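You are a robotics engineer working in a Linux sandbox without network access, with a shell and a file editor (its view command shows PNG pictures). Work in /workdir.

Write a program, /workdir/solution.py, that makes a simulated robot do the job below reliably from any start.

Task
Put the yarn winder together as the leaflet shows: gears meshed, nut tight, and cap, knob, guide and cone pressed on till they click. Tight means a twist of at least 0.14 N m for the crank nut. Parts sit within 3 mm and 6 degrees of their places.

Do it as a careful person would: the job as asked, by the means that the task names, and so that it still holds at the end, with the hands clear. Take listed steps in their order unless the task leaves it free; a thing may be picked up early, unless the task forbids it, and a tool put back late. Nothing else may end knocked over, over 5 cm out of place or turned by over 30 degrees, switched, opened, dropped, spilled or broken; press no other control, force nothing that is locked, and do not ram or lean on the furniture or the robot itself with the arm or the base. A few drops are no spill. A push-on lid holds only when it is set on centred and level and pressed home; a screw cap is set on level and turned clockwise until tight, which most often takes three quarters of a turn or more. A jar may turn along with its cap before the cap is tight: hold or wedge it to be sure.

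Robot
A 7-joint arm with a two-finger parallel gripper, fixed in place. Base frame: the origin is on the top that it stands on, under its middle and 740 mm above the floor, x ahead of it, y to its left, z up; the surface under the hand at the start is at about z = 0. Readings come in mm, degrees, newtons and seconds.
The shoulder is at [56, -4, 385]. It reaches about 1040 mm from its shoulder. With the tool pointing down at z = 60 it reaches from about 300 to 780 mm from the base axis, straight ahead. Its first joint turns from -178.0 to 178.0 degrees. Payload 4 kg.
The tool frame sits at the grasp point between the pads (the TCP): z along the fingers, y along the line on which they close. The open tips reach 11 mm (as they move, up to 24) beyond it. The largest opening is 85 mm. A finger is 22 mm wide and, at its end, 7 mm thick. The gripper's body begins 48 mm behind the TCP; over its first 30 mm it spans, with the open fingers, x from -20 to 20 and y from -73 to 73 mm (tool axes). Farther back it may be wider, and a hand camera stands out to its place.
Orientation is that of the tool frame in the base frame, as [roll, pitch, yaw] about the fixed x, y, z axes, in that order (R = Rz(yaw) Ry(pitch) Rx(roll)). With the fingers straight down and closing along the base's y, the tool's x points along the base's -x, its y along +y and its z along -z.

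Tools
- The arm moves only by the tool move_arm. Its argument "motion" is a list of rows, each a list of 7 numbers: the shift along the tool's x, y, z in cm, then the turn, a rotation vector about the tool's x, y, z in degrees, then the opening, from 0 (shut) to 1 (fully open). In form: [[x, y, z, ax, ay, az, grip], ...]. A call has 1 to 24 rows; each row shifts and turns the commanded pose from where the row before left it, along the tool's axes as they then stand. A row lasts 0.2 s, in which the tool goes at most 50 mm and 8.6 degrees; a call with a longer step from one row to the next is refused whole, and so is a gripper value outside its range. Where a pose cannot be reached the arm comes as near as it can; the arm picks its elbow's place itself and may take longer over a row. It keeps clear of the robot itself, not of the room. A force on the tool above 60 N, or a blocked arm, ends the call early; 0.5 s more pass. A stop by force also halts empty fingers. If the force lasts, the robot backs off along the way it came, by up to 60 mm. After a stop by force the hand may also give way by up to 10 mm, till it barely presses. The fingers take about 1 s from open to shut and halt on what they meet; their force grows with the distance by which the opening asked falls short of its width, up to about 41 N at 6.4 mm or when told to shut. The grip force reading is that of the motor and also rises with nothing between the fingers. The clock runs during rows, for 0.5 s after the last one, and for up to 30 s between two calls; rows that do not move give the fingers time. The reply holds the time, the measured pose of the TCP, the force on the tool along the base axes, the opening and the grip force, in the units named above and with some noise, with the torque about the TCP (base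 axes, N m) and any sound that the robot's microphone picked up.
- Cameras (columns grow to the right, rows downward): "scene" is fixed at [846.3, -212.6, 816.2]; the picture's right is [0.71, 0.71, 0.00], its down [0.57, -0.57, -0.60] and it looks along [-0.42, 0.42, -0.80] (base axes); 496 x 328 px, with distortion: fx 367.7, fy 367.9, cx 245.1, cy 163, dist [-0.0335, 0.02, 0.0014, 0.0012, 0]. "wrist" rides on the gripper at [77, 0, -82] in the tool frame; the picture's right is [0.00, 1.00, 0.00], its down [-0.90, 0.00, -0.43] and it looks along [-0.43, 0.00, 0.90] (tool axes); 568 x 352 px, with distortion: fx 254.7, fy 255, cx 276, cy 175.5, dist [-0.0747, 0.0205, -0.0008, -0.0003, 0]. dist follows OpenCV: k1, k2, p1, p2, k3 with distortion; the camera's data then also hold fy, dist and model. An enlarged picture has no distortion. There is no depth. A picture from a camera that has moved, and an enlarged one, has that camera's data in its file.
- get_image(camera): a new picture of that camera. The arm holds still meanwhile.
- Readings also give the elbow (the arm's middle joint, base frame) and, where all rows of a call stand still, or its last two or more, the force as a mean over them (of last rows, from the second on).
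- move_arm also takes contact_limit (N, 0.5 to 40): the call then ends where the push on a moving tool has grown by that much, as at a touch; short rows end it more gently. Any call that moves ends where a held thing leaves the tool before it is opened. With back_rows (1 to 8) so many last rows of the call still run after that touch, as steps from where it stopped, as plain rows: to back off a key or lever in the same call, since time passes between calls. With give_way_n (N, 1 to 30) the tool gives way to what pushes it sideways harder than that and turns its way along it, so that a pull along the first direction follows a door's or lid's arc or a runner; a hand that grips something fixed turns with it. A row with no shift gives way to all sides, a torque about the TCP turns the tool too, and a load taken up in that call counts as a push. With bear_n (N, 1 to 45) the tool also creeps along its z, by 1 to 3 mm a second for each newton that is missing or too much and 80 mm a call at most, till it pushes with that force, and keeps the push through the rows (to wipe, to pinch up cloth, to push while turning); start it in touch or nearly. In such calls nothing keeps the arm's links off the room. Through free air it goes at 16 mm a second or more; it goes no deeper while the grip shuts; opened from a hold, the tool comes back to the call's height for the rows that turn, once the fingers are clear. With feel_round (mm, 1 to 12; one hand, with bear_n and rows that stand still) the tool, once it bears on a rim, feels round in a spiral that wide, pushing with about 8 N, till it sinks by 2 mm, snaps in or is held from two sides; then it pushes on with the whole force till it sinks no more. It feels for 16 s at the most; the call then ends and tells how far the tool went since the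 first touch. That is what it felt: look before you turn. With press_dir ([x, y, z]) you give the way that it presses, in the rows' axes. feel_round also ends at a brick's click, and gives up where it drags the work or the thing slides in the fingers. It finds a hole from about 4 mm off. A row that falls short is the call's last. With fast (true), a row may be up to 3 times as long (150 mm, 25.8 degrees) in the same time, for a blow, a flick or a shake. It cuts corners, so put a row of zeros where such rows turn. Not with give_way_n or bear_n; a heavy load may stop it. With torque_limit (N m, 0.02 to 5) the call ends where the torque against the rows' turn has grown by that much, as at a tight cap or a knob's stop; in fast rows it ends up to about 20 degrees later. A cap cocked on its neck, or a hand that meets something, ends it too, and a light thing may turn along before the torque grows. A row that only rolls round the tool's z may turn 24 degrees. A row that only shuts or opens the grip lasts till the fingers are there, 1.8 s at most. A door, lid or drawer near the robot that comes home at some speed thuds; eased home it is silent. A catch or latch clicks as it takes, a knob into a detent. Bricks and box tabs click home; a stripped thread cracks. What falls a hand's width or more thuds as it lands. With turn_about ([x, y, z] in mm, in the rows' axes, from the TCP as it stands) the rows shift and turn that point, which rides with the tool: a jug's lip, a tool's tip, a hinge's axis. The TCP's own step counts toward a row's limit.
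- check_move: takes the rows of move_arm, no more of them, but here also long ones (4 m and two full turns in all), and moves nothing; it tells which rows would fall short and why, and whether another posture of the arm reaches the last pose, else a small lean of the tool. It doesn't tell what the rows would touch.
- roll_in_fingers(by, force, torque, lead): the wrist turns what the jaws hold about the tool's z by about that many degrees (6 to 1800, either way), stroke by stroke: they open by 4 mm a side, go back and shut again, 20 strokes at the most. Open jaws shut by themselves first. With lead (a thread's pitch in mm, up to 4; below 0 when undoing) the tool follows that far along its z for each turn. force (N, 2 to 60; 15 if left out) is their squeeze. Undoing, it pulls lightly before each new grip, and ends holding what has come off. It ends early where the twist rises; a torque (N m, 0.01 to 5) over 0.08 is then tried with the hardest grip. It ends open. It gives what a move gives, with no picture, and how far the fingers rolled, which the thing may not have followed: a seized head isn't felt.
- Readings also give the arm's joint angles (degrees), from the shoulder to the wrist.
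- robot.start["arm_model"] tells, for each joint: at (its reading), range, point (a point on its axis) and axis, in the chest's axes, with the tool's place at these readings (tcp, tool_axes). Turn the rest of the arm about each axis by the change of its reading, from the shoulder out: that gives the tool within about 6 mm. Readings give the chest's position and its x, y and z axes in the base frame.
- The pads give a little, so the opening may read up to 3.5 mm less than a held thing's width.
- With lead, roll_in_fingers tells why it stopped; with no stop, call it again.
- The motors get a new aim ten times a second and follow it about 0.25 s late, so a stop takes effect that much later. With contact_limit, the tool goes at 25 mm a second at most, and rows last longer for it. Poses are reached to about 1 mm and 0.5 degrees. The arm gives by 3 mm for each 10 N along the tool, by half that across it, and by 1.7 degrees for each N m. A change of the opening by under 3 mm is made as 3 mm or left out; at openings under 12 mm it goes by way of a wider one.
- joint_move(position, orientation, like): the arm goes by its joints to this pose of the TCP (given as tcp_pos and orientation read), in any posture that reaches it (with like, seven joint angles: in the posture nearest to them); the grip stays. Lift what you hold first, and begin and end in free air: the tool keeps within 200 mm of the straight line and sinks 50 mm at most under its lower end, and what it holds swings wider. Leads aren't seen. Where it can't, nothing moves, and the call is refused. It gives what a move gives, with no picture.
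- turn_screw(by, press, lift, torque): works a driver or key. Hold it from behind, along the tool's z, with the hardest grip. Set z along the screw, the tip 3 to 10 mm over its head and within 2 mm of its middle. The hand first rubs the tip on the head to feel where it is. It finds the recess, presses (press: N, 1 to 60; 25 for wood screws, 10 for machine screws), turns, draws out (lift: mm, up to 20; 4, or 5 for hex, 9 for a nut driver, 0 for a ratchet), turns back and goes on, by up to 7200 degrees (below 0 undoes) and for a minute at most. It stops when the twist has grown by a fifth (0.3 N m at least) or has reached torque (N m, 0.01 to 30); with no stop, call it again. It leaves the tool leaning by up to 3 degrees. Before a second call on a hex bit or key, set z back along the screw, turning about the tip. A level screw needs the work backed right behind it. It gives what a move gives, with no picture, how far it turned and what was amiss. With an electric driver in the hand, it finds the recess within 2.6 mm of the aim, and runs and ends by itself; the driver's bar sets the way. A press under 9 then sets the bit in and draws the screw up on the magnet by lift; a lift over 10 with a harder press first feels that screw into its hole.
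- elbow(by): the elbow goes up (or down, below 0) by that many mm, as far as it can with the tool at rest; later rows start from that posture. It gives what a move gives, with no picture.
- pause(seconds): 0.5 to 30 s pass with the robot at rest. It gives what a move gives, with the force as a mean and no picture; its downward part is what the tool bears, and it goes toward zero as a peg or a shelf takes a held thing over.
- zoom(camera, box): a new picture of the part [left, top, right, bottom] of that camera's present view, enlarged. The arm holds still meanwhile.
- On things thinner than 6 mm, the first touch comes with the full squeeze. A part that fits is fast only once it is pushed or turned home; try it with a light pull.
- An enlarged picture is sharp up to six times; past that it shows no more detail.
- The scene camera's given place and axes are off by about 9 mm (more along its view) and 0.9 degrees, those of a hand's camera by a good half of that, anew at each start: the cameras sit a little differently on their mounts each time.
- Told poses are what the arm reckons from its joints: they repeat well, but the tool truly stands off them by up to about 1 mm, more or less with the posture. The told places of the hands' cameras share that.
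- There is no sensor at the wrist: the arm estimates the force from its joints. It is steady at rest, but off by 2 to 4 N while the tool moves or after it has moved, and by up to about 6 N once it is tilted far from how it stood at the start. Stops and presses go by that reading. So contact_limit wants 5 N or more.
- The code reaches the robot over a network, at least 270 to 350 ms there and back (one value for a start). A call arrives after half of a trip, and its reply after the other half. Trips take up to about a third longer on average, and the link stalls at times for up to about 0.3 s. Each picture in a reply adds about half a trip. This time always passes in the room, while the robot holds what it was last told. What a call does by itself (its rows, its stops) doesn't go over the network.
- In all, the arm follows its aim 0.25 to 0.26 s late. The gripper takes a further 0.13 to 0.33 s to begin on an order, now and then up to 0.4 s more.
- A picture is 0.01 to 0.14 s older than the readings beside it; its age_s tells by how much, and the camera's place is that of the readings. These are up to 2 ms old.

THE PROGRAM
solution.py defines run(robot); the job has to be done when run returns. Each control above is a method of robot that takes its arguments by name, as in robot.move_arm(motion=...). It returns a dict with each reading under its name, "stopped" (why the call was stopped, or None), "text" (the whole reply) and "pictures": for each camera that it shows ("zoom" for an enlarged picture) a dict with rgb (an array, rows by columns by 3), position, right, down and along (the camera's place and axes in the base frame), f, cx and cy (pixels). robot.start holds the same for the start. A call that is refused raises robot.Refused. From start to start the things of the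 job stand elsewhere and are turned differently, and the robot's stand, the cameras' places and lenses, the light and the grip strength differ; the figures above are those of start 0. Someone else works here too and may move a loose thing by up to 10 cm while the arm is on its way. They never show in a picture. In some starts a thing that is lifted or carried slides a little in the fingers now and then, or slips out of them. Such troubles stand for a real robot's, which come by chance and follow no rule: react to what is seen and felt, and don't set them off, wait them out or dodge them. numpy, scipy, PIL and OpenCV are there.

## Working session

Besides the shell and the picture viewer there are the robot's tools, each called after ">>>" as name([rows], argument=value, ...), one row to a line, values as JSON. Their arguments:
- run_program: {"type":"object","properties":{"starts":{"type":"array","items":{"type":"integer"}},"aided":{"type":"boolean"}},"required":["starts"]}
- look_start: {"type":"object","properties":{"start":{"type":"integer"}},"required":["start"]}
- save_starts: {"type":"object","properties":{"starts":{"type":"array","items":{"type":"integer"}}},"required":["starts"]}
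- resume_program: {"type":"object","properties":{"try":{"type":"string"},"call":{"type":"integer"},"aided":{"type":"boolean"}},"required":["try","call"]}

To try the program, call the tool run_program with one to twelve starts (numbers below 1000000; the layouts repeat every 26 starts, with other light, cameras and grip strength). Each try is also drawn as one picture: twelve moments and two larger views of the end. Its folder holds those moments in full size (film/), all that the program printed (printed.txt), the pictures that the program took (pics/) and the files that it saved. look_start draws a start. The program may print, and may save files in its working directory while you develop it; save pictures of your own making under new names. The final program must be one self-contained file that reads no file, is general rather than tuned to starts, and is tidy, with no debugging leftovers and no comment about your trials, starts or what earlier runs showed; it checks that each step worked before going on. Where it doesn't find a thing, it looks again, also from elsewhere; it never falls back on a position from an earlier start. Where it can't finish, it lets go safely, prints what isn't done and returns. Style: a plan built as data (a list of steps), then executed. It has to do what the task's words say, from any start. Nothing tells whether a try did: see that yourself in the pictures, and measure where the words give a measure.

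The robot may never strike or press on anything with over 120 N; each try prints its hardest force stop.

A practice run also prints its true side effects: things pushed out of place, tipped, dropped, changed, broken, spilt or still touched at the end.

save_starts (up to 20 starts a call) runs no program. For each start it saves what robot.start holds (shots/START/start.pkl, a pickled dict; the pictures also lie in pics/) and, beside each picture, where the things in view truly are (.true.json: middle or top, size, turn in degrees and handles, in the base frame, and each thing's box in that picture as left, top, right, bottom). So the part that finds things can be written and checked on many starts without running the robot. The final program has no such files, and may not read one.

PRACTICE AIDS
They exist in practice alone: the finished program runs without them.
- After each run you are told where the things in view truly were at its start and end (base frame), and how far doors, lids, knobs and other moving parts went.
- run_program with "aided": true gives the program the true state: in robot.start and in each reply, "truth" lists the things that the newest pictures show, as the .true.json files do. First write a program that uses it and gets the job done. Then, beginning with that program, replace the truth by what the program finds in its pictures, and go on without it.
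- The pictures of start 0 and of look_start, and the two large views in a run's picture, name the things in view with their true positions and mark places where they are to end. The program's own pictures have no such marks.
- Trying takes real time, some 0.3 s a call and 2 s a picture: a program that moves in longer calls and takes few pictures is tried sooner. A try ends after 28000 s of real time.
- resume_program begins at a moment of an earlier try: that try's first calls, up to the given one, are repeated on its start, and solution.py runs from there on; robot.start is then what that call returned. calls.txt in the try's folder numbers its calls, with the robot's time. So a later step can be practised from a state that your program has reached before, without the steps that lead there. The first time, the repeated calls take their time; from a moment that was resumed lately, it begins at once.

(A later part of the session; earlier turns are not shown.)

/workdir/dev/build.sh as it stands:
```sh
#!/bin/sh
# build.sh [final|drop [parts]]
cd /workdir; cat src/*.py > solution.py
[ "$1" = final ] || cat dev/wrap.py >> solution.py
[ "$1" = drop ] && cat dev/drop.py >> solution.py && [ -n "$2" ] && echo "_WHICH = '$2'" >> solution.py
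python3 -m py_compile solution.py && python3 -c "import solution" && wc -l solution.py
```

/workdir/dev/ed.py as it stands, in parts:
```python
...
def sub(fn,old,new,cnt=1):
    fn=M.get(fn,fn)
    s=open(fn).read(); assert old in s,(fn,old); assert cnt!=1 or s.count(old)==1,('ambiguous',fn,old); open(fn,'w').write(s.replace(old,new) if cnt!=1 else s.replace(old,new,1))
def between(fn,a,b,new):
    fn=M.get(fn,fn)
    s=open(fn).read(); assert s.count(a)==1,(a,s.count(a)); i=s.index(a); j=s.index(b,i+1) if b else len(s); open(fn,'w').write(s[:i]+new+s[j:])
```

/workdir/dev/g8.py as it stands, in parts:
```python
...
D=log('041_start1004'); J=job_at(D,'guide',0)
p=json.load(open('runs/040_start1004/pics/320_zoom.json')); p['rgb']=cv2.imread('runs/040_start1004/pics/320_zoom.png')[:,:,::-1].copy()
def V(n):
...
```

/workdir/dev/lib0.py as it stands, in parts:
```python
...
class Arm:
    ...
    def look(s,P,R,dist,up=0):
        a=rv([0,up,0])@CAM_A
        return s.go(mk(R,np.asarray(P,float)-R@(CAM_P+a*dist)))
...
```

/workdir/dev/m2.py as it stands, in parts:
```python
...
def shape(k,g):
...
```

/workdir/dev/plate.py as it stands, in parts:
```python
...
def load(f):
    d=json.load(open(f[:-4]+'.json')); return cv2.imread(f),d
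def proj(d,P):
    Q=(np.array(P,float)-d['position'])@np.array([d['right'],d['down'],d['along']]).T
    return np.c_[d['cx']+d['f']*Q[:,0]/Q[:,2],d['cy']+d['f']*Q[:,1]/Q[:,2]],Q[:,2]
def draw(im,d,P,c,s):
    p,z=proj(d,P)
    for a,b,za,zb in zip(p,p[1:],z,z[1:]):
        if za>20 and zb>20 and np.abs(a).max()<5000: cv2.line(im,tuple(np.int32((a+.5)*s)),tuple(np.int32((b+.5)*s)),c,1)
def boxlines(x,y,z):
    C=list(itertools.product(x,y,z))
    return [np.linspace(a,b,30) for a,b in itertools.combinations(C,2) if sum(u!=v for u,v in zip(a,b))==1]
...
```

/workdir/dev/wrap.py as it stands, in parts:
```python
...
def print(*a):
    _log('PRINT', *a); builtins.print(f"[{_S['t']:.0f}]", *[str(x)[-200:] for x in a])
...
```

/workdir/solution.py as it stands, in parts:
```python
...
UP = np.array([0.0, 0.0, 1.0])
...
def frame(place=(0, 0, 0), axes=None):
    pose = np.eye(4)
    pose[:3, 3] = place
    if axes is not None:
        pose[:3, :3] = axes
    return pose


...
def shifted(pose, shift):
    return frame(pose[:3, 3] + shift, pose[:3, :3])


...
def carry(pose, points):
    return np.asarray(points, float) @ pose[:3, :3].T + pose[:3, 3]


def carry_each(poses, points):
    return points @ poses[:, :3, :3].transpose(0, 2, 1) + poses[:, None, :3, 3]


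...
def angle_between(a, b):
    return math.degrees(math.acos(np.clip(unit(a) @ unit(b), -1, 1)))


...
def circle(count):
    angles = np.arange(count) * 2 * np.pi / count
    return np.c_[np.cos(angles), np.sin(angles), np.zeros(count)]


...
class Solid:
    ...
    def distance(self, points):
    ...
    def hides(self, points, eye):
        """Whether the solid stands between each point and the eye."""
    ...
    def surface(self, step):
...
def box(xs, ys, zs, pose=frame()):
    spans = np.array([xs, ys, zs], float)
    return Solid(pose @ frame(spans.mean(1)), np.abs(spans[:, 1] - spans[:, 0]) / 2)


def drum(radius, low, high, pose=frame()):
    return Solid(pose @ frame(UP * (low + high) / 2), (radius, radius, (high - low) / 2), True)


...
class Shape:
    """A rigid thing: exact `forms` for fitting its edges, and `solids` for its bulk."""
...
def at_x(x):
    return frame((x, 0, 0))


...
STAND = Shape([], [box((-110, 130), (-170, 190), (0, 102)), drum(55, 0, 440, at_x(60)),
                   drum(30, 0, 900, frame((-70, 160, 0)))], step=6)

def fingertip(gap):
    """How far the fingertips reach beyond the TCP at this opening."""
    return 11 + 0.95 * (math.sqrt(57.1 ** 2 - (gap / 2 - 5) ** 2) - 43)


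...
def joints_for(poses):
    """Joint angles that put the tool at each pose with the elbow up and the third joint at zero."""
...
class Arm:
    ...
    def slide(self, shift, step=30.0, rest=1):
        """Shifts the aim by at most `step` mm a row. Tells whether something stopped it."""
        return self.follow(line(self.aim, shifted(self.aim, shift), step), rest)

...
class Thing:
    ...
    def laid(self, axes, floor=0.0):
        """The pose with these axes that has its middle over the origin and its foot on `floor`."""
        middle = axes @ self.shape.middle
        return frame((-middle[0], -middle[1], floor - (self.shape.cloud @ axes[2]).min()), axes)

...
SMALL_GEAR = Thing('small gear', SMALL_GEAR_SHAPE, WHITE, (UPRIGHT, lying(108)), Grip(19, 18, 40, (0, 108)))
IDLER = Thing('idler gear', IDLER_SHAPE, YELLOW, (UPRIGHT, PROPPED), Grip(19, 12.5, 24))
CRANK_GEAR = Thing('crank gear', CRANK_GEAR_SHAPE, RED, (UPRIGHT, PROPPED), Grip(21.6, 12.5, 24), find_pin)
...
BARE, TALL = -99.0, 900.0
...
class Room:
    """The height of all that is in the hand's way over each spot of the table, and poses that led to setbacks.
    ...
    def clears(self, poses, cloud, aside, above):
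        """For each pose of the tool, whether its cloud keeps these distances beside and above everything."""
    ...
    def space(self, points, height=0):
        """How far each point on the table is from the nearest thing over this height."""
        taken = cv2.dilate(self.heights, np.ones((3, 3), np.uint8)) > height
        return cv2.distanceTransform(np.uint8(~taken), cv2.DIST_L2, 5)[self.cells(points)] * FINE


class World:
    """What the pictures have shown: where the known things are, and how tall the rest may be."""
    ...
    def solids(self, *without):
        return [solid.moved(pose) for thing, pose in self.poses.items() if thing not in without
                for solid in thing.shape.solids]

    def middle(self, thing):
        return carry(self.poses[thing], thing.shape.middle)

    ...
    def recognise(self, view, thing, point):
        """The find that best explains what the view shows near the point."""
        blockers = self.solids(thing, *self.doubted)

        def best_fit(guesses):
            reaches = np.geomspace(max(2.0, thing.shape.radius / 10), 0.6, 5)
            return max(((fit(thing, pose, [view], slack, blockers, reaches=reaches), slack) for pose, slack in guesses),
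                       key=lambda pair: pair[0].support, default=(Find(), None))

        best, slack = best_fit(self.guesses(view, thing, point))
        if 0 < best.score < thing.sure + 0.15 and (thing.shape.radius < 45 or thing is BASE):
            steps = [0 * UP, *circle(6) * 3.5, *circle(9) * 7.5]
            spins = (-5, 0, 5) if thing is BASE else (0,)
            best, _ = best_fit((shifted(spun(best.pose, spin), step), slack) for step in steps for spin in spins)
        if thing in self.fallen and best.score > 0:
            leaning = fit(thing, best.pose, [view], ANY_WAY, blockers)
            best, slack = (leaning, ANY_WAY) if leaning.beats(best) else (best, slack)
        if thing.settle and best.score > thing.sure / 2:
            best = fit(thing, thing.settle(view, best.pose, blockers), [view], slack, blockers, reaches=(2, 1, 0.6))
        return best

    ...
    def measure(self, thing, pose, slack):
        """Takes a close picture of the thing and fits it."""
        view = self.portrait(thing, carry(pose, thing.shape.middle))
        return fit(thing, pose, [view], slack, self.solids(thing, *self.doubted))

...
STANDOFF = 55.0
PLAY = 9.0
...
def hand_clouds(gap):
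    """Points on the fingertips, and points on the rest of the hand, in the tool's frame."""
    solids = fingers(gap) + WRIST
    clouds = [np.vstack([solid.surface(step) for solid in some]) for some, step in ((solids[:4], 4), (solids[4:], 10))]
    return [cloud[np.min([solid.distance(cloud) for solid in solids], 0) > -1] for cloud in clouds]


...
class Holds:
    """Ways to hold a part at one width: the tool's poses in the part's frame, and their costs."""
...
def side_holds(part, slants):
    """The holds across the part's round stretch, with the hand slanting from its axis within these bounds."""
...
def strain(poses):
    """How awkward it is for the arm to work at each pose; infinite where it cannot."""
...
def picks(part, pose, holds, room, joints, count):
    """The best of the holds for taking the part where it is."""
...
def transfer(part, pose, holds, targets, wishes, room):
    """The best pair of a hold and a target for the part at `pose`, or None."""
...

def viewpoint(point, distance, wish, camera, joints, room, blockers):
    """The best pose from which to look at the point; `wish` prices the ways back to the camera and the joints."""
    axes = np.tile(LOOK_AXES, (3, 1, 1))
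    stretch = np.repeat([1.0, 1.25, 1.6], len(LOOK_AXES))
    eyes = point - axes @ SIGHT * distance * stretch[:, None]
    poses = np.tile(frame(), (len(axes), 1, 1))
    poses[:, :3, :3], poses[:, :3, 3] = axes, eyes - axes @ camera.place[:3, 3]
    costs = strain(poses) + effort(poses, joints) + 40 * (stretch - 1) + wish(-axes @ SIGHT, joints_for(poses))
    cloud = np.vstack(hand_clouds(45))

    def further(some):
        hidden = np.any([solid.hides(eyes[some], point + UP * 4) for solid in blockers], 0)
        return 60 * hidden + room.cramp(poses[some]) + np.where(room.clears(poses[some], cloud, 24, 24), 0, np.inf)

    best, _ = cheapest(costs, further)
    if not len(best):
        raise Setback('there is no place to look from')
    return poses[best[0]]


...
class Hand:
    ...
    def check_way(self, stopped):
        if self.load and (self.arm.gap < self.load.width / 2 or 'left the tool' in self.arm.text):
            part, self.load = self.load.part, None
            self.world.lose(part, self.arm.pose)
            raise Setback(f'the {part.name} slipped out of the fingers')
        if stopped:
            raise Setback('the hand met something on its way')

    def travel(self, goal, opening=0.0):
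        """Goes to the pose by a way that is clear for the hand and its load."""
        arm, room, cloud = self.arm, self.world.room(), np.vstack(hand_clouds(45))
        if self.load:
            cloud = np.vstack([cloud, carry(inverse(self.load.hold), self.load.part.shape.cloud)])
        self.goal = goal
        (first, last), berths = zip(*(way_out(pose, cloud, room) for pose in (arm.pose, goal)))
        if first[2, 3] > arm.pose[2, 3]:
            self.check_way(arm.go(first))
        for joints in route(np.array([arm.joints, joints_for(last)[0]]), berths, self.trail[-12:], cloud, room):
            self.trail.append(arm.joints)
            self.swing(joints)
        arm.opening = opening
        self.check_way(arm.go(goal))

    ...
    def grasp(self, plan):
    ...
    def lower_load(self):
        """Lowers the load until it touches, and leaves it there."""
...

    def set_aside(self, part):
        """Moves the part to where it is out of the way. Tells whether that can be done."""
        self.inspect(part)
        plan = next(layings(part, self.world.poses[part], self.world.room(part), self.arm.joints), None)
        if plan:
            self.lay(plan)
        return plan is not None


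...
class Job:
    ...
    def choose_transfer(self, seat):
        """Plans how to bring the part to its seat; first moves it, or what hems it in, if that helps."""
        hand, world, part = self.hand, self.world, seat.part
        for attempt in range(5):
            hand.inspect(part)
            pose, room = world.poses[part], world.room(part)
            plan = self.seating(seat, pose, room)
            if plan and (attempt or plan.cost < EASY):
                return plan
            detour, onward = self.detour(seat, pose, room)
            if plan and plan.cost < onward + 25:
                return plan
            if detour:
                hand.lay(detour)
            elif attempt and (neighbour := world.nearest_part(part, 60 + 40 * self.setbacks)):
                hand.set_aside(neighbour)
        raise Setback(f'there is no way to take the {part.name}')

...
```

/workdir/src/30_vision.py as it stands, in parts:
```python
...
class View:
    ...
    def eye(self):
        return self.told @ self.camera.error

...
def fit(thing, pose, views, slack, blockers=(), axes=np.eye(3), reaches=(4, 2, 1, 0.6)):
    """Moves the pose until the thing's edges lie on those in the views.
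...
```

View /workdir/out/plate.png

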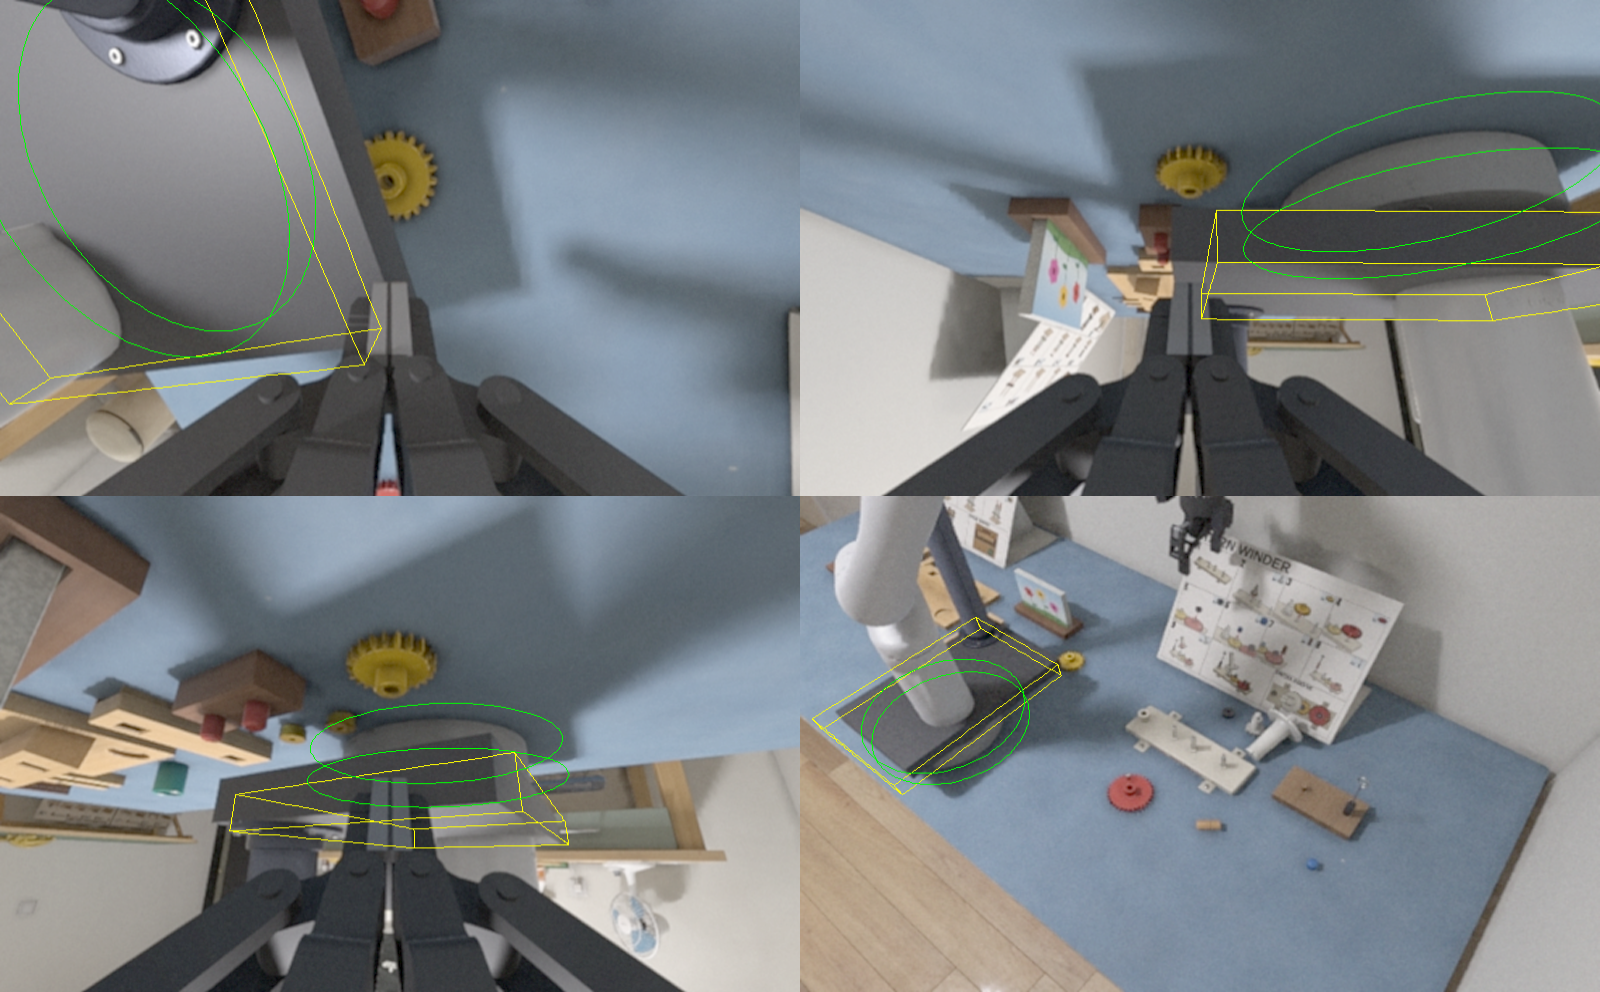

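```bash
cd /workdir && cat > dev/plate2.py <<'E'
import sys,glob,json,numpy as np
sys.path.insert(0,'dev')
from plate import *
# list wide wrist pictures that show the plate corners
rows=[]
for f in glob.glob('runs/04[568]_*/pics/*_zoom.png'):
    d=json.load(open(f[:-4]+'.json'))
    if d['f']>300: continue
    C=np.array([(130,215,100),(130,-140,100),(-110,215,100),(-110,-140,100)])
    p,z=proj(d,C); ok=(z>50)&(p[:,0]>10)&(p[:,0]<558)&(p[:,1]>10)&(p[:,1]<(230))
    if ok.any(): rows.append((f,ok.astype(int).tolist(),np.round(d['position']).tolist()))
import collections
print(collections.Counter(tuple(r[1]) for r in rows))
for key in set(tuple(r[1]) for r in rows):
    print(key,[(r[0][5:].replace('/pics/',':').replace('_zoom.png',''),r[2]) for r in rows if tuple(r[1])==key][:4])
E
python3 dev/plate2.py; python3 dev/plate.py "(-110,130),(-140,215),(70,100),120,40,0" shots/0/pics/000_scene.png shots/3/pics/000_scene.png shots/8/pics/000_scene.png shots/14/pics/000_scene.png 2>&1 | tail -3; ls shots/0 shots/0/pics
```

```text
Counter({(1, 0, 0, 0): 63, (0, 1, 0, 0): 13, (1, 0, 1, 1): 7, (0, 1, 0, 1): 6, (1, 1, 1, 1): 1, (0, 0, 1, 0): 1, (1, 0, 1, 0): 1, (0, 0, 0, 1): 1})
(0, 0, 0, 1) [('045_start1038:080', [42.0, -324.0, 374.0])]
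(0, 1, 0, 1) [('048_start1061:060', [224.0, -352.0, 304.0]), ('048_start1065:226', [386.0, 135.0, 179.0]), ('048_start1065:219', [238.0, 93.0, 377.0]), ('048_start1064:066', [150.0, -397.0, 300.0])]
(0, 0, 1, 0) [('045_start1039:061', [118.0, 407.0, 329.0])]
(1, 0, 1, 1) [('046_start1048:045', [152.0, 449.0, 218.0]), ('048_start1066:230', [308.0, 206.0, 156.0]), ('048_start1066:247', [307.0, 206.0, 155.0]), ('048_start1066:160', [307.0, 206.0, 156.0])]
(0, 1, 0, 0) [('048_start1061:073', [371.0, -97.0, 305.0]), ('048_start1061:322', [110.0, -291.0, 268.0]), ('045_start1047:340', [221.0, -350.0, 269.0]), ('045_start1047:051', [409.0, -151.0, 304.0])]
(1, 0, 1, 0) [('045_start1040:064', [68.0, 448.0, 299.0])]
(1, 0, 0, 0) [('046_start1053:011', [271.0, 212.0, 583.0]), ('046_start1056:048', [344.0, 276.0, 329.0]), ('046_start1056:086', [295.0, 309.0, 226.0]), ('046_start1059:103', [239.0, 167.0, 212.0])]
(1, 1, 1, 1) [('045_start1047:343', [283.0, -392.0, 79.0])]
shots/0:
pics
start.pkl

shots/0/pics:
000_scene.json
000_scene.png
000_scene.true.json
000_wrist.json
000_wrist.png
000_wrist.true.json
```

```bash
cd /workdir && R=runs; python3 dev/plate.py "(-110,130),(-140,215),(70,100),120,40,0" $R/045_start1047/pics/343_zoom.png $R/048_start1064/pics/066_zoom.png $R/045_start1040/pics/064_zoom.png $R/046_start1048/pics/045_zoom.png
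```

```text
(no output)
```

View /workdir/out/plate.png

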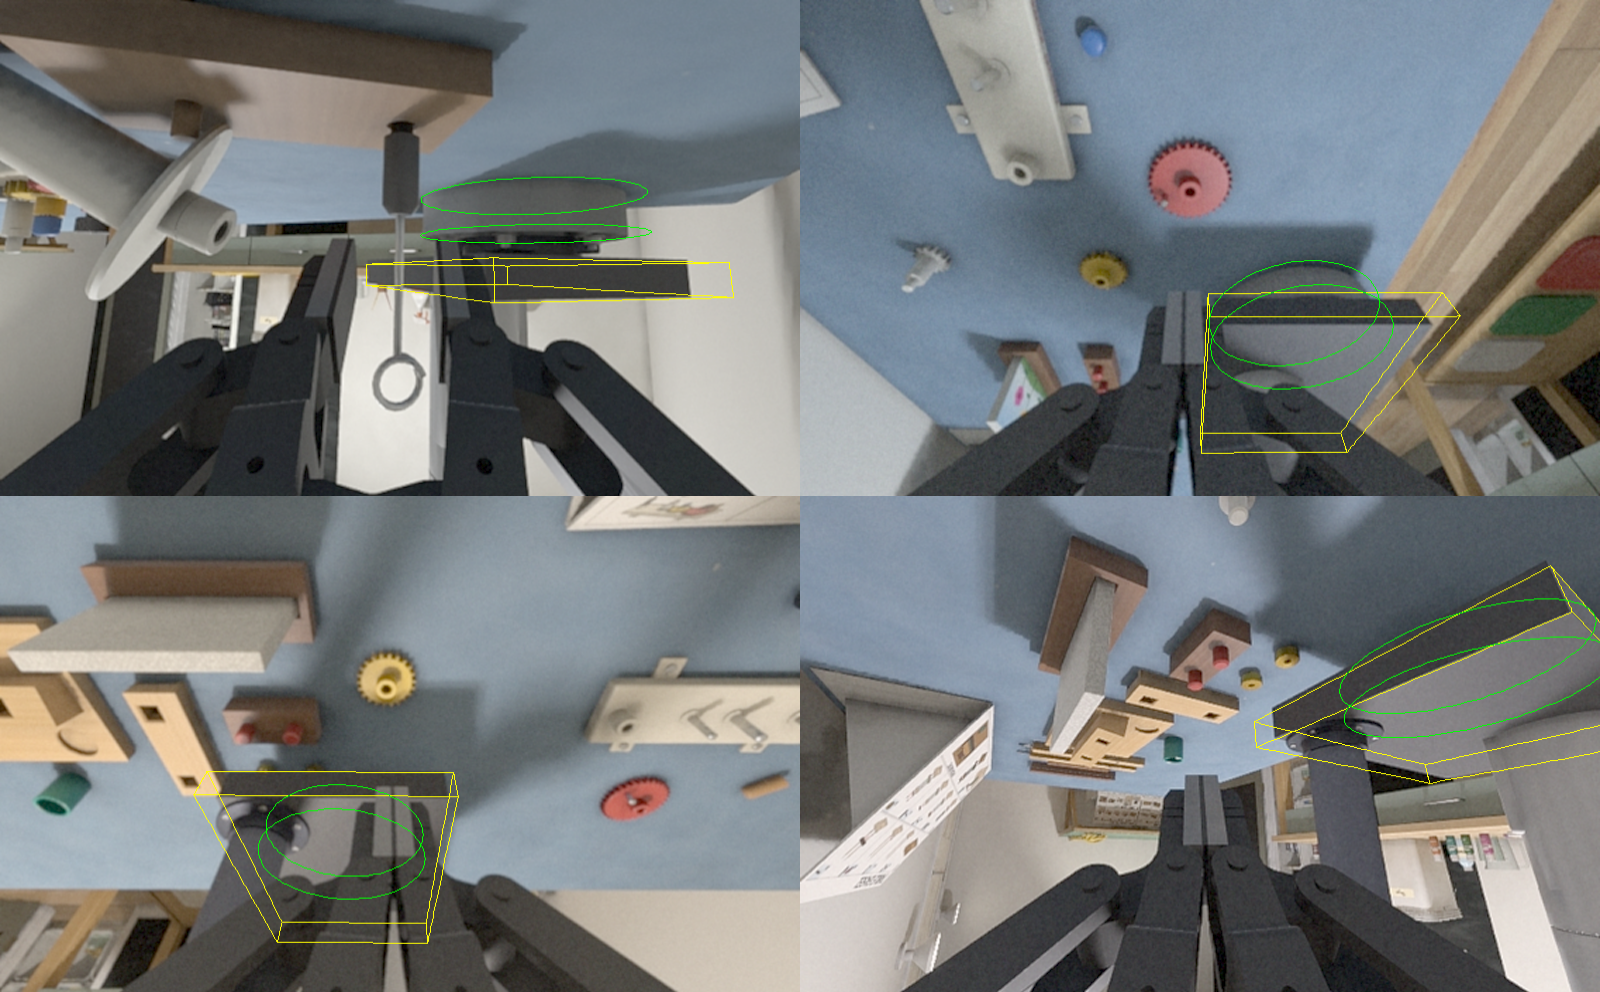

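```bash
cd /workdir
python3 - <<'E'
import json,glob,numpy as np,re
names=['small gear','idler gear','crank gear','crank nut','axle cap','crank knob','winding cone']
L={}
for d in glob.glob('shots/*'):
    s=int(d.split('/')[1])%26
    for f in glob.glob(d+'/pics/*.true.json'):
        T=json.load(open(f)); T=T if isinstance(T,list) else T.get('things',T)
        for t in T:
            if t['name'] in names: L[s,t['name']]=np.array(t['centre'][:2],float)
def dist(p):
    q=np.abs(p-np.array([22.5,37.5]))-np.array([107.5,177.5]); return np.linalg.norm(np.maximum(q,0),axis=-1)+np.minimum(q.max(-1),0)
rng=np.random.default_rng(0); a=rng.uniform(0,6.283,20000); r=rng.uniform(40,100,20000); D=np.c_[r*np.cos(a),r*np.sin(a)]
tot=np.zeros(4)
for k,p in sorted(L.items(),key=lambda kv:dist(kv[1])):
    d=dist(p+D); pr=np.array([(d<25).mean(),(d<0).mean(),(d<-20).mean(),(d<-40).mean()]); tot+=pr
    if pr[0]>0: print(k,p,round(dist(p)),pr.round(2))
print(len(L),tot/26/7*0.35)
E
grep -h "not where it was seen\|did not close" runs/04[2-8]_*/printed.txt | sed 's/^\[[0-9]*\] //' | sort | uniq -c; ls -d runs/04[2-8]_* | wc -l
```

```text
(5, 'crank gear') [151. 233.] 28 [0.28 0.15 0.06 0.01]
(14, 'crank gear') [185. 223.] 56 [0.21 0.07 0.01 0.  ]
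(20, 'crank gear') [189. 195.] 59 [0.27 0.1  0.02 0.  ]
(0, 'idler gear') [ 64. 281.] 66 [0.27 0.11 0.03 0.  ]
(12, 'small gear') [200. 221.] 70 [0.15 0.04 0.   0.  ]
(24, 'crank gear') [ 146. -229.] 90 [0.06 0.   0.   0.  ]
(16, 'crank gear') [227. 176.] 97 [0.08 0.   0.   0.  ]
(22, 'idler gear') [164. 317.] 108 [0.02 0.   0.   0.  ]
(6, 'idler gear') [246. 201.] 116 [0.01 0.   0.   0.  ]
(24, 'idler gear') [ 252. -106.] 122 [0. 0. 0. 0.]
181 [2.61451923e-03 9.22596154e-04 2.27596154e-04 1.20192308e-05]
      1 mesh the crank gear: the crank gear is not where it was seen
      1 mesh the crank gear: the fingers did not close on the crank gear
      4 mesh the idler gear: the fingers did not close on the idler gear
      2 mesh the idler gear: the idler gear is not where it was seen
      2 press in the guide: the yarn guide is not where it was seen
      1 press on the cap: the axle cap is not where it was seen
      1 press on the cap: the fingers did not close on the axle cap
      1 press on the cone: the winding cone is not where it was seen
      2 press on the knob: the crank knob is not where it was seen
      1 put on the nut: the crank nut is not where it was seen
      1 put on the nut: the fingers did not close on the crank nut
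      4 put on the small gear: the small gear is not where it was seen
75
```

```bash
cd /workdir && sed -n '/^class Solid/,/^class Lathe/p' src/10_shapes.py | head -90; sed -n '/^class Shape/,/^def /p' src/10_shapes.py | head -40; sed -n '/^class View/,/^class Camera/p' src/30_vision.py; grep -n "STAND\b" src/*.py; cat dev/ed.py
```

```text
class Solid:
    """A box, or a cylinder about its z: what clearances and lines of sight are reckoned with."""

    def __init__(self, pose, half, is_round=False):
        self.pose, self.half, self.is_round = pose, np.array(half, float), is_round
        self.back = inverse(pose)
        rim = circle(16) if is_round else np.array([[1, 1, 0], [-1, 1, 0], [-1, -1, 0], [1, -1, 0]])
        self.corners = carry(pose, np.vstack([rim - UP, rim + UP]) * self.half)

    def moved(self, pose):
        return Solid(pose @ self.pose, self.half, self.is_round)

    def distance(self, points):
        local = np.abs(carry(self.back, points))
        if self.is_round:
            over = np.stack([np.hypot(local[..., 0], local[..., 1]) - self.half[0],
                             local[..., 2] - self.half[2]], -1)
        else:
            over = local - self.half
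        return np.linalg.norm(np.maximum(over, 0), axis=-1) + np.minimum(over.max(-1), 0)

    def hides(self, points, eye):
        """Whether the solid stands between each point and the eye."""
        origin = carry(self.back, eye)
        rays = carry(self.back, points) - origin + 1e-9
        ends = np.stack([(-self.half - origin) / rays, (self.half - origin) / rays])
        enter, leave = ends.min(0).max(-1), ends.max(0).min(-1)
        if self.is_round:
            a, b = (rays[:, :2] ** 2).sum(1), rays[:, :2] @ origin[:2]
            root = np.sqrt(np.maximum(b * b - a * (origin[:2] @ origin[:2] - self.half[0] ** 2), 0))
            enter, leave = np.maximum(enter, (-b - root) / a), np.minimum(leave, (root - b) / a)
        return np.maximum(enter, 0) < np.minimum(leave, 1 - 1.5 / np.linalg.norm(rays, axis=1))

    def surface(self, step):
        spans = [np.linspace(-h, h, math.ceil(2 * h / step) + 1) for h in self.half]
        if self.is_round:
            radius, top = self.half[0], self.half[2]
            rings = [(radius, z) for z in spans[2]]
            rings += [(r, z) for r in np.arange(radius - step, 0, -step) for z in (-top, top)]
            local = np.vstack([circle(math.ceil(6.3 * r / step) + 2) * r + UP * z for r, z in rings])
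        else:
            local = np.stack(np.meshgrid(*spans), -1).reshape(-1, 3)
            local = local[(np.abs(local) > self.half - 1e-6).any(1)]
        return carry(self.pose, local)


def box(xs, ys, zs, pose=frame()):
    spans = np.array([xs, ys, zs], float)
    return Solid(pose @ frame(spans.mean(1)), np.abs(spans[:, 1] - spans[:, 0]) / 2)


def drum(radius, low, high, pose=frame()):
    return Solid(pose @ frame(UP * (low + high) / 2), (radius, radius, (high - low) / 2), True)


class Lathe:
class Shape:
    """A rigid thing: exact `forms` for fitting its edges, and `solids` for its bulk."""

    def __init__(self, forms, solids, step=3.0):
        self.forms, self.solids = forms, solids
        self.bulk = [solid for solid in solids if solid.half[:2].min() > 4.8]
        self.bulk.sort(key=lambda solid: -solid.half.prod())
        self.cloud = np.vstack([solid.surface(step) for solid in solids])
        self.middle = (self.cloud.min(0) + self.cloud.max(0)) / 2
        self.radius = np.linalg.norm(self.cloud - self.middle, axis=1).max()

    def edges(self, eye):
        """The edges that the shape does not hide itself: points, tangents, outward normals."""
        points, tangents, outward = map(np.vstack, zip(*(form.edges(eye) for form in self.forms)))
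        reach = np.cumsum(np.linspace(0.8, 3.0, 40))
        rays = points[:, None] + unit(eye - points)[:, None] * reach[reach < 2 * self.radius, None]
        seen = ~np.any([form.contains(rays).any(1) for form in self.forms], axis=0)
        return points[seen], tangents[seen], outward[seen]


def rounded_top(radius, top, rounding):
class View:
    """One undistorted picture of the hand camera."""

    def __init__(self, picture, camera, gap):
        self.camera, self.told = camera, picture_pose(picture)
        self.tool = self.told @ inverse(camera.place)
        self.hand = [solid.moved(self.tool) for solid in fingers(gap)]
        self.focal, self.centre = picture['f'], np.array([picture['cx'], picture['cy']])
        self.size = picture['rgb'].shape[:2]
        self.logs = np.log(cv2.GaussianBlur(np.asarray(picture['rgb'], np.float32), (0, 0), 0.8) + 8)
        self.chroma = self.logs[..., ::2] - self.logs[..., 1:2]

    @property
    def eye(self):
        return self.told @ self.camera.error

    def project(self, points):
        local = carry(inverse(self.eye), points)
        return local[..., :2] / np.maximum(local[..., 2:], 1e-3) * self.focal + self.centre

    def shows(self, points, blockers=(), border=3):
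        """Which points lie in the picture with neither the hand nor a blocker in front."""
        pixels, eye = self.project(points), self.eye[:3, 3]
        seen = ((pixels >= border) & (pixels < np.array(self.size[::-1]) - 1 - border)).all(-1)
        for solid in (*self.hand, *blockers):
            seen[seen] = ~solid.hides(points[seen], eye)
        return seen

    def grain(self, point):
        """How many mm a pixel spans at the point."""
        return carry(inverse(self.eye), point)[2] / self.focal

    def at_height(self, pixel, height):
        ray = self.eye[:3, :3] @ (*(pixel - self.centre) / self.focal, 1)
        return self.eye[:3, 3] + ray * (height - self.eye[2, 3]) / ray[2]

    def cover(self, solids, grow=0):
        return outlines([self.project(solid.corners) for solid in solids], self.size, grow)

    def shade(self):
        """The log of each pixel's brightness against that of the table near it."""
        light, table = self.logs.mean(2), self.likeness(TABLE) + 1e-4
        sums = cv2.GaussianBlur(cv2.resize(np.dstack([light * table, table]), (48, 30), interpolation=cv2.INTER_AREA),
                                (0, 0), self.focal / 100)
        return light - cv2.resize(sums[..., 0] / sums[..., 1], self.size[::-1])

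    def likeness(self, colour):
        """For each pixel, from 0 to 1, how surely it has the colour."""
        axes = turn(0, 0, colour.hue)[:2, :2].astype(np.float32)
        along, across = cv2.split(cv2.transform(self.chroma - self.camera.grey, axes.T))
        least = colour.least + (colour.gloss * np.clip(self.shade + 0.5, -0.6, 0) if colour.gloss else 0)
        inside = np.minimum(np.minimum(along - least, colour.most - along),
                            colour.width + colour.flare * along - np.abs(across))
        if colour.shades:
            inside = np.minimum(inside, 0.2 * np.minimum(self.shade - colour.shades[0], colour.shades[1] - self.shade))
        return np.clip(0.5 + inside / 0.04, 0, 1)


class Camera:
src/10_shapes.py:239:STAND = Shape([], [box((-110, 130), (-170, 190), (0, 102)), drum(55, 0, 440, at_x(60)),
src/40_world.py:216:        unknown[STAND.solids[0].distance(self.ground) < 12] = BARE
src/40_world.py:220:        return Room(unknown, [STAND.cloud, *clouds], self.snags)
src/40_world.py:278:        promise = (near - round_about) * np.minimum(table * 4, 1) * (STAND.solids[0].distance(points) > 20)
src/40_world.py:280:        peaks[peaks] = ~STAND.solids[0].hides(points[peaks], view.eye[:3, 3])
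M={'H':'src/00_head.py','S':'src/10_shapes.py','A':'src/20_arm.py','V':'src/30_vision.py','W':'src/40_world.py','P':'src/50_plan.py','N':'src/60_hand.py','J':'src/70_job.py','D':'dev/wrap.py'}
def sub(fn,old,new,cnt=1):
    fn=M.get(fn,fn)
    s=open(fn).read(); assert old in s,(fn,old); assert cnt!=1 or s.count(old)==1,('ambiguous',fn,old); open(fn,'w').write(s.replace(old,new) if cnt!=1 else s.replace(old,new,1))
def between(fn,a,b,new):
    fn=M.get(fn,fn)
    s=open(fn).read(); assert s.count(a)==1,(a,s.count(a)); i=s.index(a); j=s.index(b,i+1) if b else len(s); open(fn,'w').write(s[:i]+new+s[j:])
```

```bash
cd /workdir && python3 - <<'E'
import sys; sys.path.insert(0,'dev')
from plate import *
R='runs/'
fs=[R+'048_start1066/pics/191_zoom.png',R+'045_start1040/pics/064_zoom.png',R+'046_start1048/pics/045_zoom.png',R+'048_start1064/pics/066_zoom.png']
out=[]
for f in fs:
    im,d=load(f); s=700/im.shape[1]; im=cv2.resize(im,None,fx=s,fy=s,interpolation=cv2.INTER_CUBIC); im=np.uint8(255*(im/255)**0.5)
    for L in boxlines((-85,130),(-140,215),(70,100)): draw(im,d,L,(0,255,255),s)
    t=np.linspace(0,2*np.pi,100)
    for cx,cy,r,hs in ((0,0,112,(0,40)),(-45,170,43,(100,)),(-45,170,27,(110,160,220)),(60,0,50,(100,150))):
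        for h in hs: draw(im,d,np.c_[cx+r*np.cos(t),cy+r*np.sin(t),0*t+h],(0,255,0),s)
    out.append(cv2.resize(im,(700,434)))
cv2.imwrite('out/plate.png',np.vstack([np.hstack(out[i:i+2]) for i in range(0,len(out),2)]))
E
```

```text
(no output)
```

View /workdir/out/plate.png

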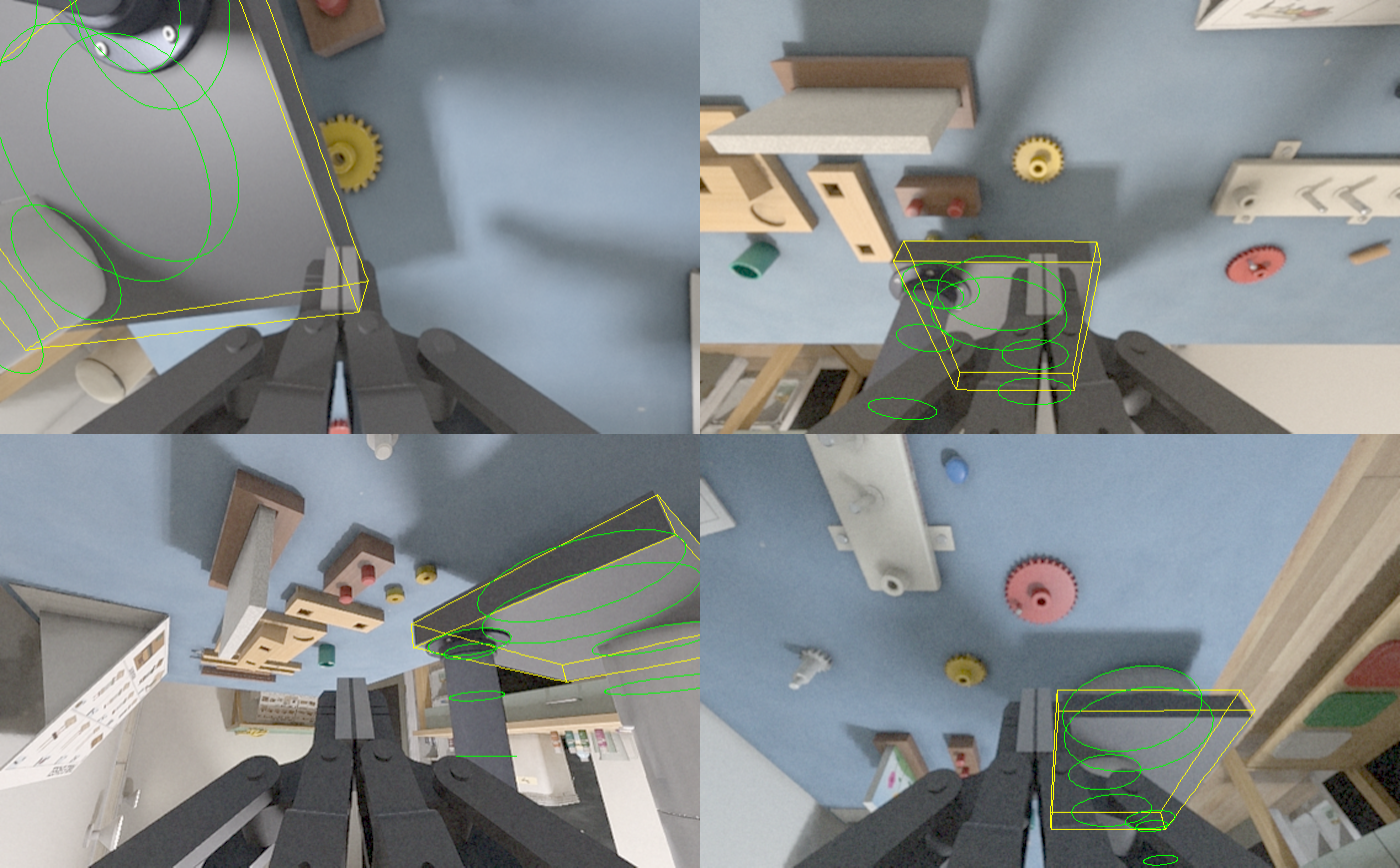

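```bash
cd /workdir && cp -r src /tmp/src_v3 && python3 - <<'E'
import sys; sys.path.insert(0,'dev')
from ed import *
between('S','STAND = Shape([], [box((-110, 130)','\n\n\ndef fingertip','''DECK = box((-85, 130), (-140, 215), (70, 100))
PILLARS = Shape([], [drum(112, 0, 70), drum(55, 0, 440, at_x(60)), drum(30, 0, 900, frame((-45, 170, 0)))], step=6)''')
sub('S','DECK = box(','# The robot\'s stand: a deck that overhangs the table, and its foot, the arm\'s column and the camera mast.\nDECK = box(')
sub('W','''    def middle(self, thing):''','''    def blockers(self, *without):
        """What is known to stand in the way of a look."""
        return [DECK, *self.solids(*without, *self.doubted)]

    def middle(self, thing):''')
sub('W','unknown[STAND.solids[0].distance(self.ground) < 12] = BARE','unknown[DECK.distance(self.ground + UP * DECK.pose[2, 3]) < 12] = BARE')
sub('W','''        return Room(unknown, [STAND.cloud, *clouds], self.snags)''','''        if DECK not in without:
            clouds.append(DECK.surface(6))
        return Room(unknown, [PILLARS.cloud, *clouds], self.snags)''')
sub('W','(STAND.solids[0].distance(points) > 20)','(PILLARS.solids[0].distance(points) > 20)')
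sub('W','~STAND.solids[0].hides(points[peaks]','~DECK.hides(points[peaks]')
sub('W','''        blockers = self.solids(thing, *self.doubted)
''','''        blockers = self.blockers(thing)
''')
sub('W','return fit(thing, pose, [view], slack, self.solids(thing, *self.doubted))','return fit(thing, pose, [view], slack, self.blockers(thing))')
sub('N','''self.world.room(),
                              self.world.solids(*subjects, *self.world.doubted)))''','''self.world.room(),
                              self.world.blockers(*subjects)))''')
sub('P','''def viewpoint(''','''def drawing_out(part, pose, room, room_below, joints):
    """The transfer that slides the part away from the stand's deck, or None; `room_below` leaves the deck out."""
    holds, middle = side_holds(part, (0, 180)), carry(pose, part.shape.middle)
    poses, cloud = pose @ holds.poses, np.vstack(hand_clouds(holds.width + PLAY))
    fits = np.isfinite(strain(poses))
    fits[fits] = room.clears(poses[fits] @ frame(-UP * STANDOFF), cloud, 6, 2)
    fits[fits] = DECK.distance(carry_each(poses[fits], cloud)).min(1) > 7
    holds = picks(part, pose, Holds(holds.width, holds.poses[fits], holds.costs[fits]), room_below, joints, 30)
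    shifts = np.outer((90, 70, 50), max(circle(16), key=lambda way: DECK.distance(middle + 80 * way)))
    wishes = np.where(room.space(middle + shifts) > part.shape.radius, (0, 10, 20), np.inf)
    return transfer(part, pose, holds, np.array([shifted(pose, shift) for shift in shifts]), wishes, room)


def viewpoint(''')
sub('N','''    def set_aside(self, part):''','''    def draw_out(self, part):
        """Slides the part into the open if it lies at the edge of the stand's deck. Tells whether it did."""
        world, pose = self.world, self.world.poses[part]
        if DECK.distance(world.middle(part)) > 80:
            return False
        plan = drawing_out(part, pose, world.room(part), world.room(part, DECK), self.arm.joints)
        if plan:
            self.grasp(plan)
            self.check_way(self.arm.slide((plan.target - pose)[:3, 3] + UP * 8, 8))
            self.lower_load()
        return plan is not None

    def set_aside(self, part):''')
sub('J','''            elif attempt and (neighbour :=''','''            elif not hand.draw_out(part) and attempt and (neighbour :=''')
E
dev/build.sh final; awk 'length > 120' solution.py; sed -n '/^def fit(/,/^def match_sil/p' src/30_vision.py | head -75
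cat > dev/near.py <<'E'
import sys,time; sys.path.insert(0,'/workdir')
from solution import *
np.set_printoptions(suppress=True, linewidth=200, precision=1)
class Cam: pass
w=World(Cam()); w.unknown[:]=BARE
room=w.room(); below=w.room(DECK)
j=np.array([60,40,0,100,0,40,0.])
def tilt(p): return round(angle_between(p[:3,2],-UP))
for part,xys in ((IDLER,((64,281),(59,260),(59,245),(59,230),(59,215),(59,205),(59,195),(59,185),(20,205),(110,200))),(CRANK_GEAR,((151,233),(185,223),(189,195),(146,-229),(150,180),(135,170),(120,170),(110,180),(90,205),(120,-150),(100,-135))),(SMALL_GEAR,((140,200),(125,200)))):
    for xy in xys:
        pose=shifted(part.laid(np.eye(3)),np.array([*xy,0.]))
        up=picks(part,pose,side_holds(part,(0,0)),room,j,1); an=picks(part,pose,side_holds(part,(0,72)),room,j,1)
        t=time.time(); d=drawing_out(part,pose,room,below,j)
        print(part.name,xy,'deck',round(float(DECK.distance(carry(pose,part.shape.middle)))),'upright',up.costs,'any',an.costs,'draw',d and (round(d.cost),tilt(pose@d.hold),(pose@d.hold)[:2,2],(d.target-pose)[:2,3],joints_for(pose@d.hold)[0].round()),round(time.time()-t,1))
E
python3 dev/near.py
```

```text
2080 solution.py
            elif not hand.draw_out(part) and attempt and (neighbour := world.nearest_part(part, 60 + 40 * self.setbacks)):
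def fit(thing, pose, views, slack, blockers=(), axes=np.eye(3), reaches=(4, 2, 1, 0.6)):
    """Moves the pose until the thing's edges lie on those in the views.

    `slack` says how far it may be off along and about `axes`.
    """
    likes = [view.likeness(thing.colour) for view in views]
    stiffness, total = 1 / np.square(slack), np.zeros(6)
    for reach in reaches:
        pivot = carry(pose, thing.shape.middle)
        rows, offsets, weights, grains, shares = [], [], [], [], []
        for view, like in zip(views, likes):
            points, across, found, weight, share = find_edges(view, like, thing.shape, pose, reach, blockers)
            rows.append(np.c_[across @ axes, np.radians(np.cross(points - pivot, across) @ axes)])
            offsets.append(found)
            weights.append(weight)
            grains.append(np.full(len(found), view.grain(pivot)))
            shares.append(share)
        rows, offsets, weights, grains = map(np.concatenate, (rows, offsets, weights, grains))
        if len(rows) < 8:
            return Find(pose)
        noise, step = np.maximum(0.25, 0.7 * grains), np.zeros(6)
        for spread in np.linspace(reach, reach / 4, 8):
            trust = weights / (1 + ((offsets - rows @ step) / np.maximum(spread, noise)) ** 2) ** 2 / (2 * noise) ** 2
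            step = np.linalg.solve(rows.T @ (rows * trust[:, None]) + np.diag(stiffness),
                                   rows.T @ (offsets * trust) - stiffness * total)
        total += step
        pose = frame(pivot + axes @ step[:3], turn(*axes @ step[3:])) @ shifted(pose, -pivot)
    agreement = weights * np.exp(-((offsets - rows @ step) / (2 * noise)) ** 2)
    return Find(pose, agreement.mean() * min(1.0, 2 * max(shares)), (agreement - 0.22).sum())


def match_silhouettes(view, evidence, shape, poses):
idler gear (64, 281) deck 88 upright [29.] any [29.] draw (23, 0, array([0., 0.]), array([ 0., 90.]), array([ 89.,  49.,   0., 138.,   0.,  -7., -44.])) 1.1
idler gear (59, 260) deck 73 upright [] any [39.6] draw (42, 18, array([-0.2, -0.3]), array([ 0., 90.]), array([ 82.,  51.,   0., 125., -18.,  21.,  -4.])) 0.2
idler gear (59, 245) deck 65 upright [] any [40.5] draw (42, 18, array([-0.1, -0.3]), array([ 0., 90.]), array([ 86.,  51.,   0., 126., -10.,  20.,  -1.])) 0.3
idler gear (59, 230) deck 60 upright [] any [61.6] draw (43, 18, array([-0. , -0.3]), array([ 0., 90.]), array([ 90.,  51.,   0., 129.,  -0.,  18.,  -0.])) 0.1
idler gear (59, 215) deck 58 upright [] any [] draw (53, 36, array([-0. , -0.6]), array([ 0., 90.]), array([ 90.,  59.,   0., 113.,  -0.,  44.,  -0.])) 0.1
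idler gear (59, 205) deck 58 upright [] any [] draw None 0.1
idler gear (59, 195) deck 58 upright [] any [] draw None 0.0
idler gear (59, 185) deck 58 upright [] any [] draw None 0.0
idler gear (20, 205) deck 58 upright [] any [] draw None 0.0
idler gear (110, 200) deck 58 upright [] any [] draw None 0.1
crank gear (151, 233) deck 63 upright [] any [44.1] draw (43, 18, array([-0.2, -0.2]), array([63.6, 63.6]), array([ 62.,  51.,   0., 126., -15.,  21.,  -2.])) 0.8
crank gear (185, 223) deck 80 upright [37.3] any [37.2] draw (33, 0, array([0., 0.]), array([90.,  0.]), array([ 61.,  50.,   0., 142.,   0., -13., -46.])) 0.5
crank gear (189, 195) deck 82 upright [] any [38.5] draw (44, 18, array([-0.2, -0.2]), array([90.,  0.]), array([ 53.,  51.,   0., 128.,  -8.,  19.,  -0.])) 0.3
crank gear (146, -229) deck 107 upright [] any [37.6] draw (48, 18, array([-0.2,  0.2]), array([ -0., -90.]), array([-62.,  51.,   0., 127.,  16.,  20.,   1.])) 0.4
crank gear (150, 180) deck 60 upright [] any [57.7] draw (50, 36, array([-0.5, -0.3]), array([90.,  0.]), array([ 47.,  59.,   0., 119., -16.,  38.,  -1.])) 0.2
crank gear (135, 170) deck 57 upright [] any [] draw (54, 45, array([-0.7, -0.2]), array([90.,  0.]), array([ 38.,  64.,   0., 117., -23.,  44.,   1.])) 0.1
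crank gear (120, 170) deck 57 upright [] any [] draw None 0.0
crank gear (110, 180) deck 57 upright [] any [] draw None 0.0
crank gear (90, 205) deck 57 upright [] any [] draw None 0.0
crank gear (120, -150) deck 58 upright [] any [] draw (58, 45, array([-0.6,  0.4]), array([ -0., -90.]), array([-46.,  64.,   0., 118.,  16.,  43.,  -1.])) 0.1
crank gear (100, -135) deck 57 upright [] any [] draw None 0.1
small gear (140, 200) deck 44 upright [] any [81.4] draw (38, 36, array([-0.6,  0. ]), array([90.,  0.]), array([ 37.,  58.,   0., 126., -40.,  33.,   4.])) 2.5
small gear (125, 200) deck 43 upright [] any [] draw (48, 45, array([-0.7,  0. ]), array([90.,  0.]), array([ 34.,  63.,   0., 120., -36.,  43.,   2.])) 0.4
```

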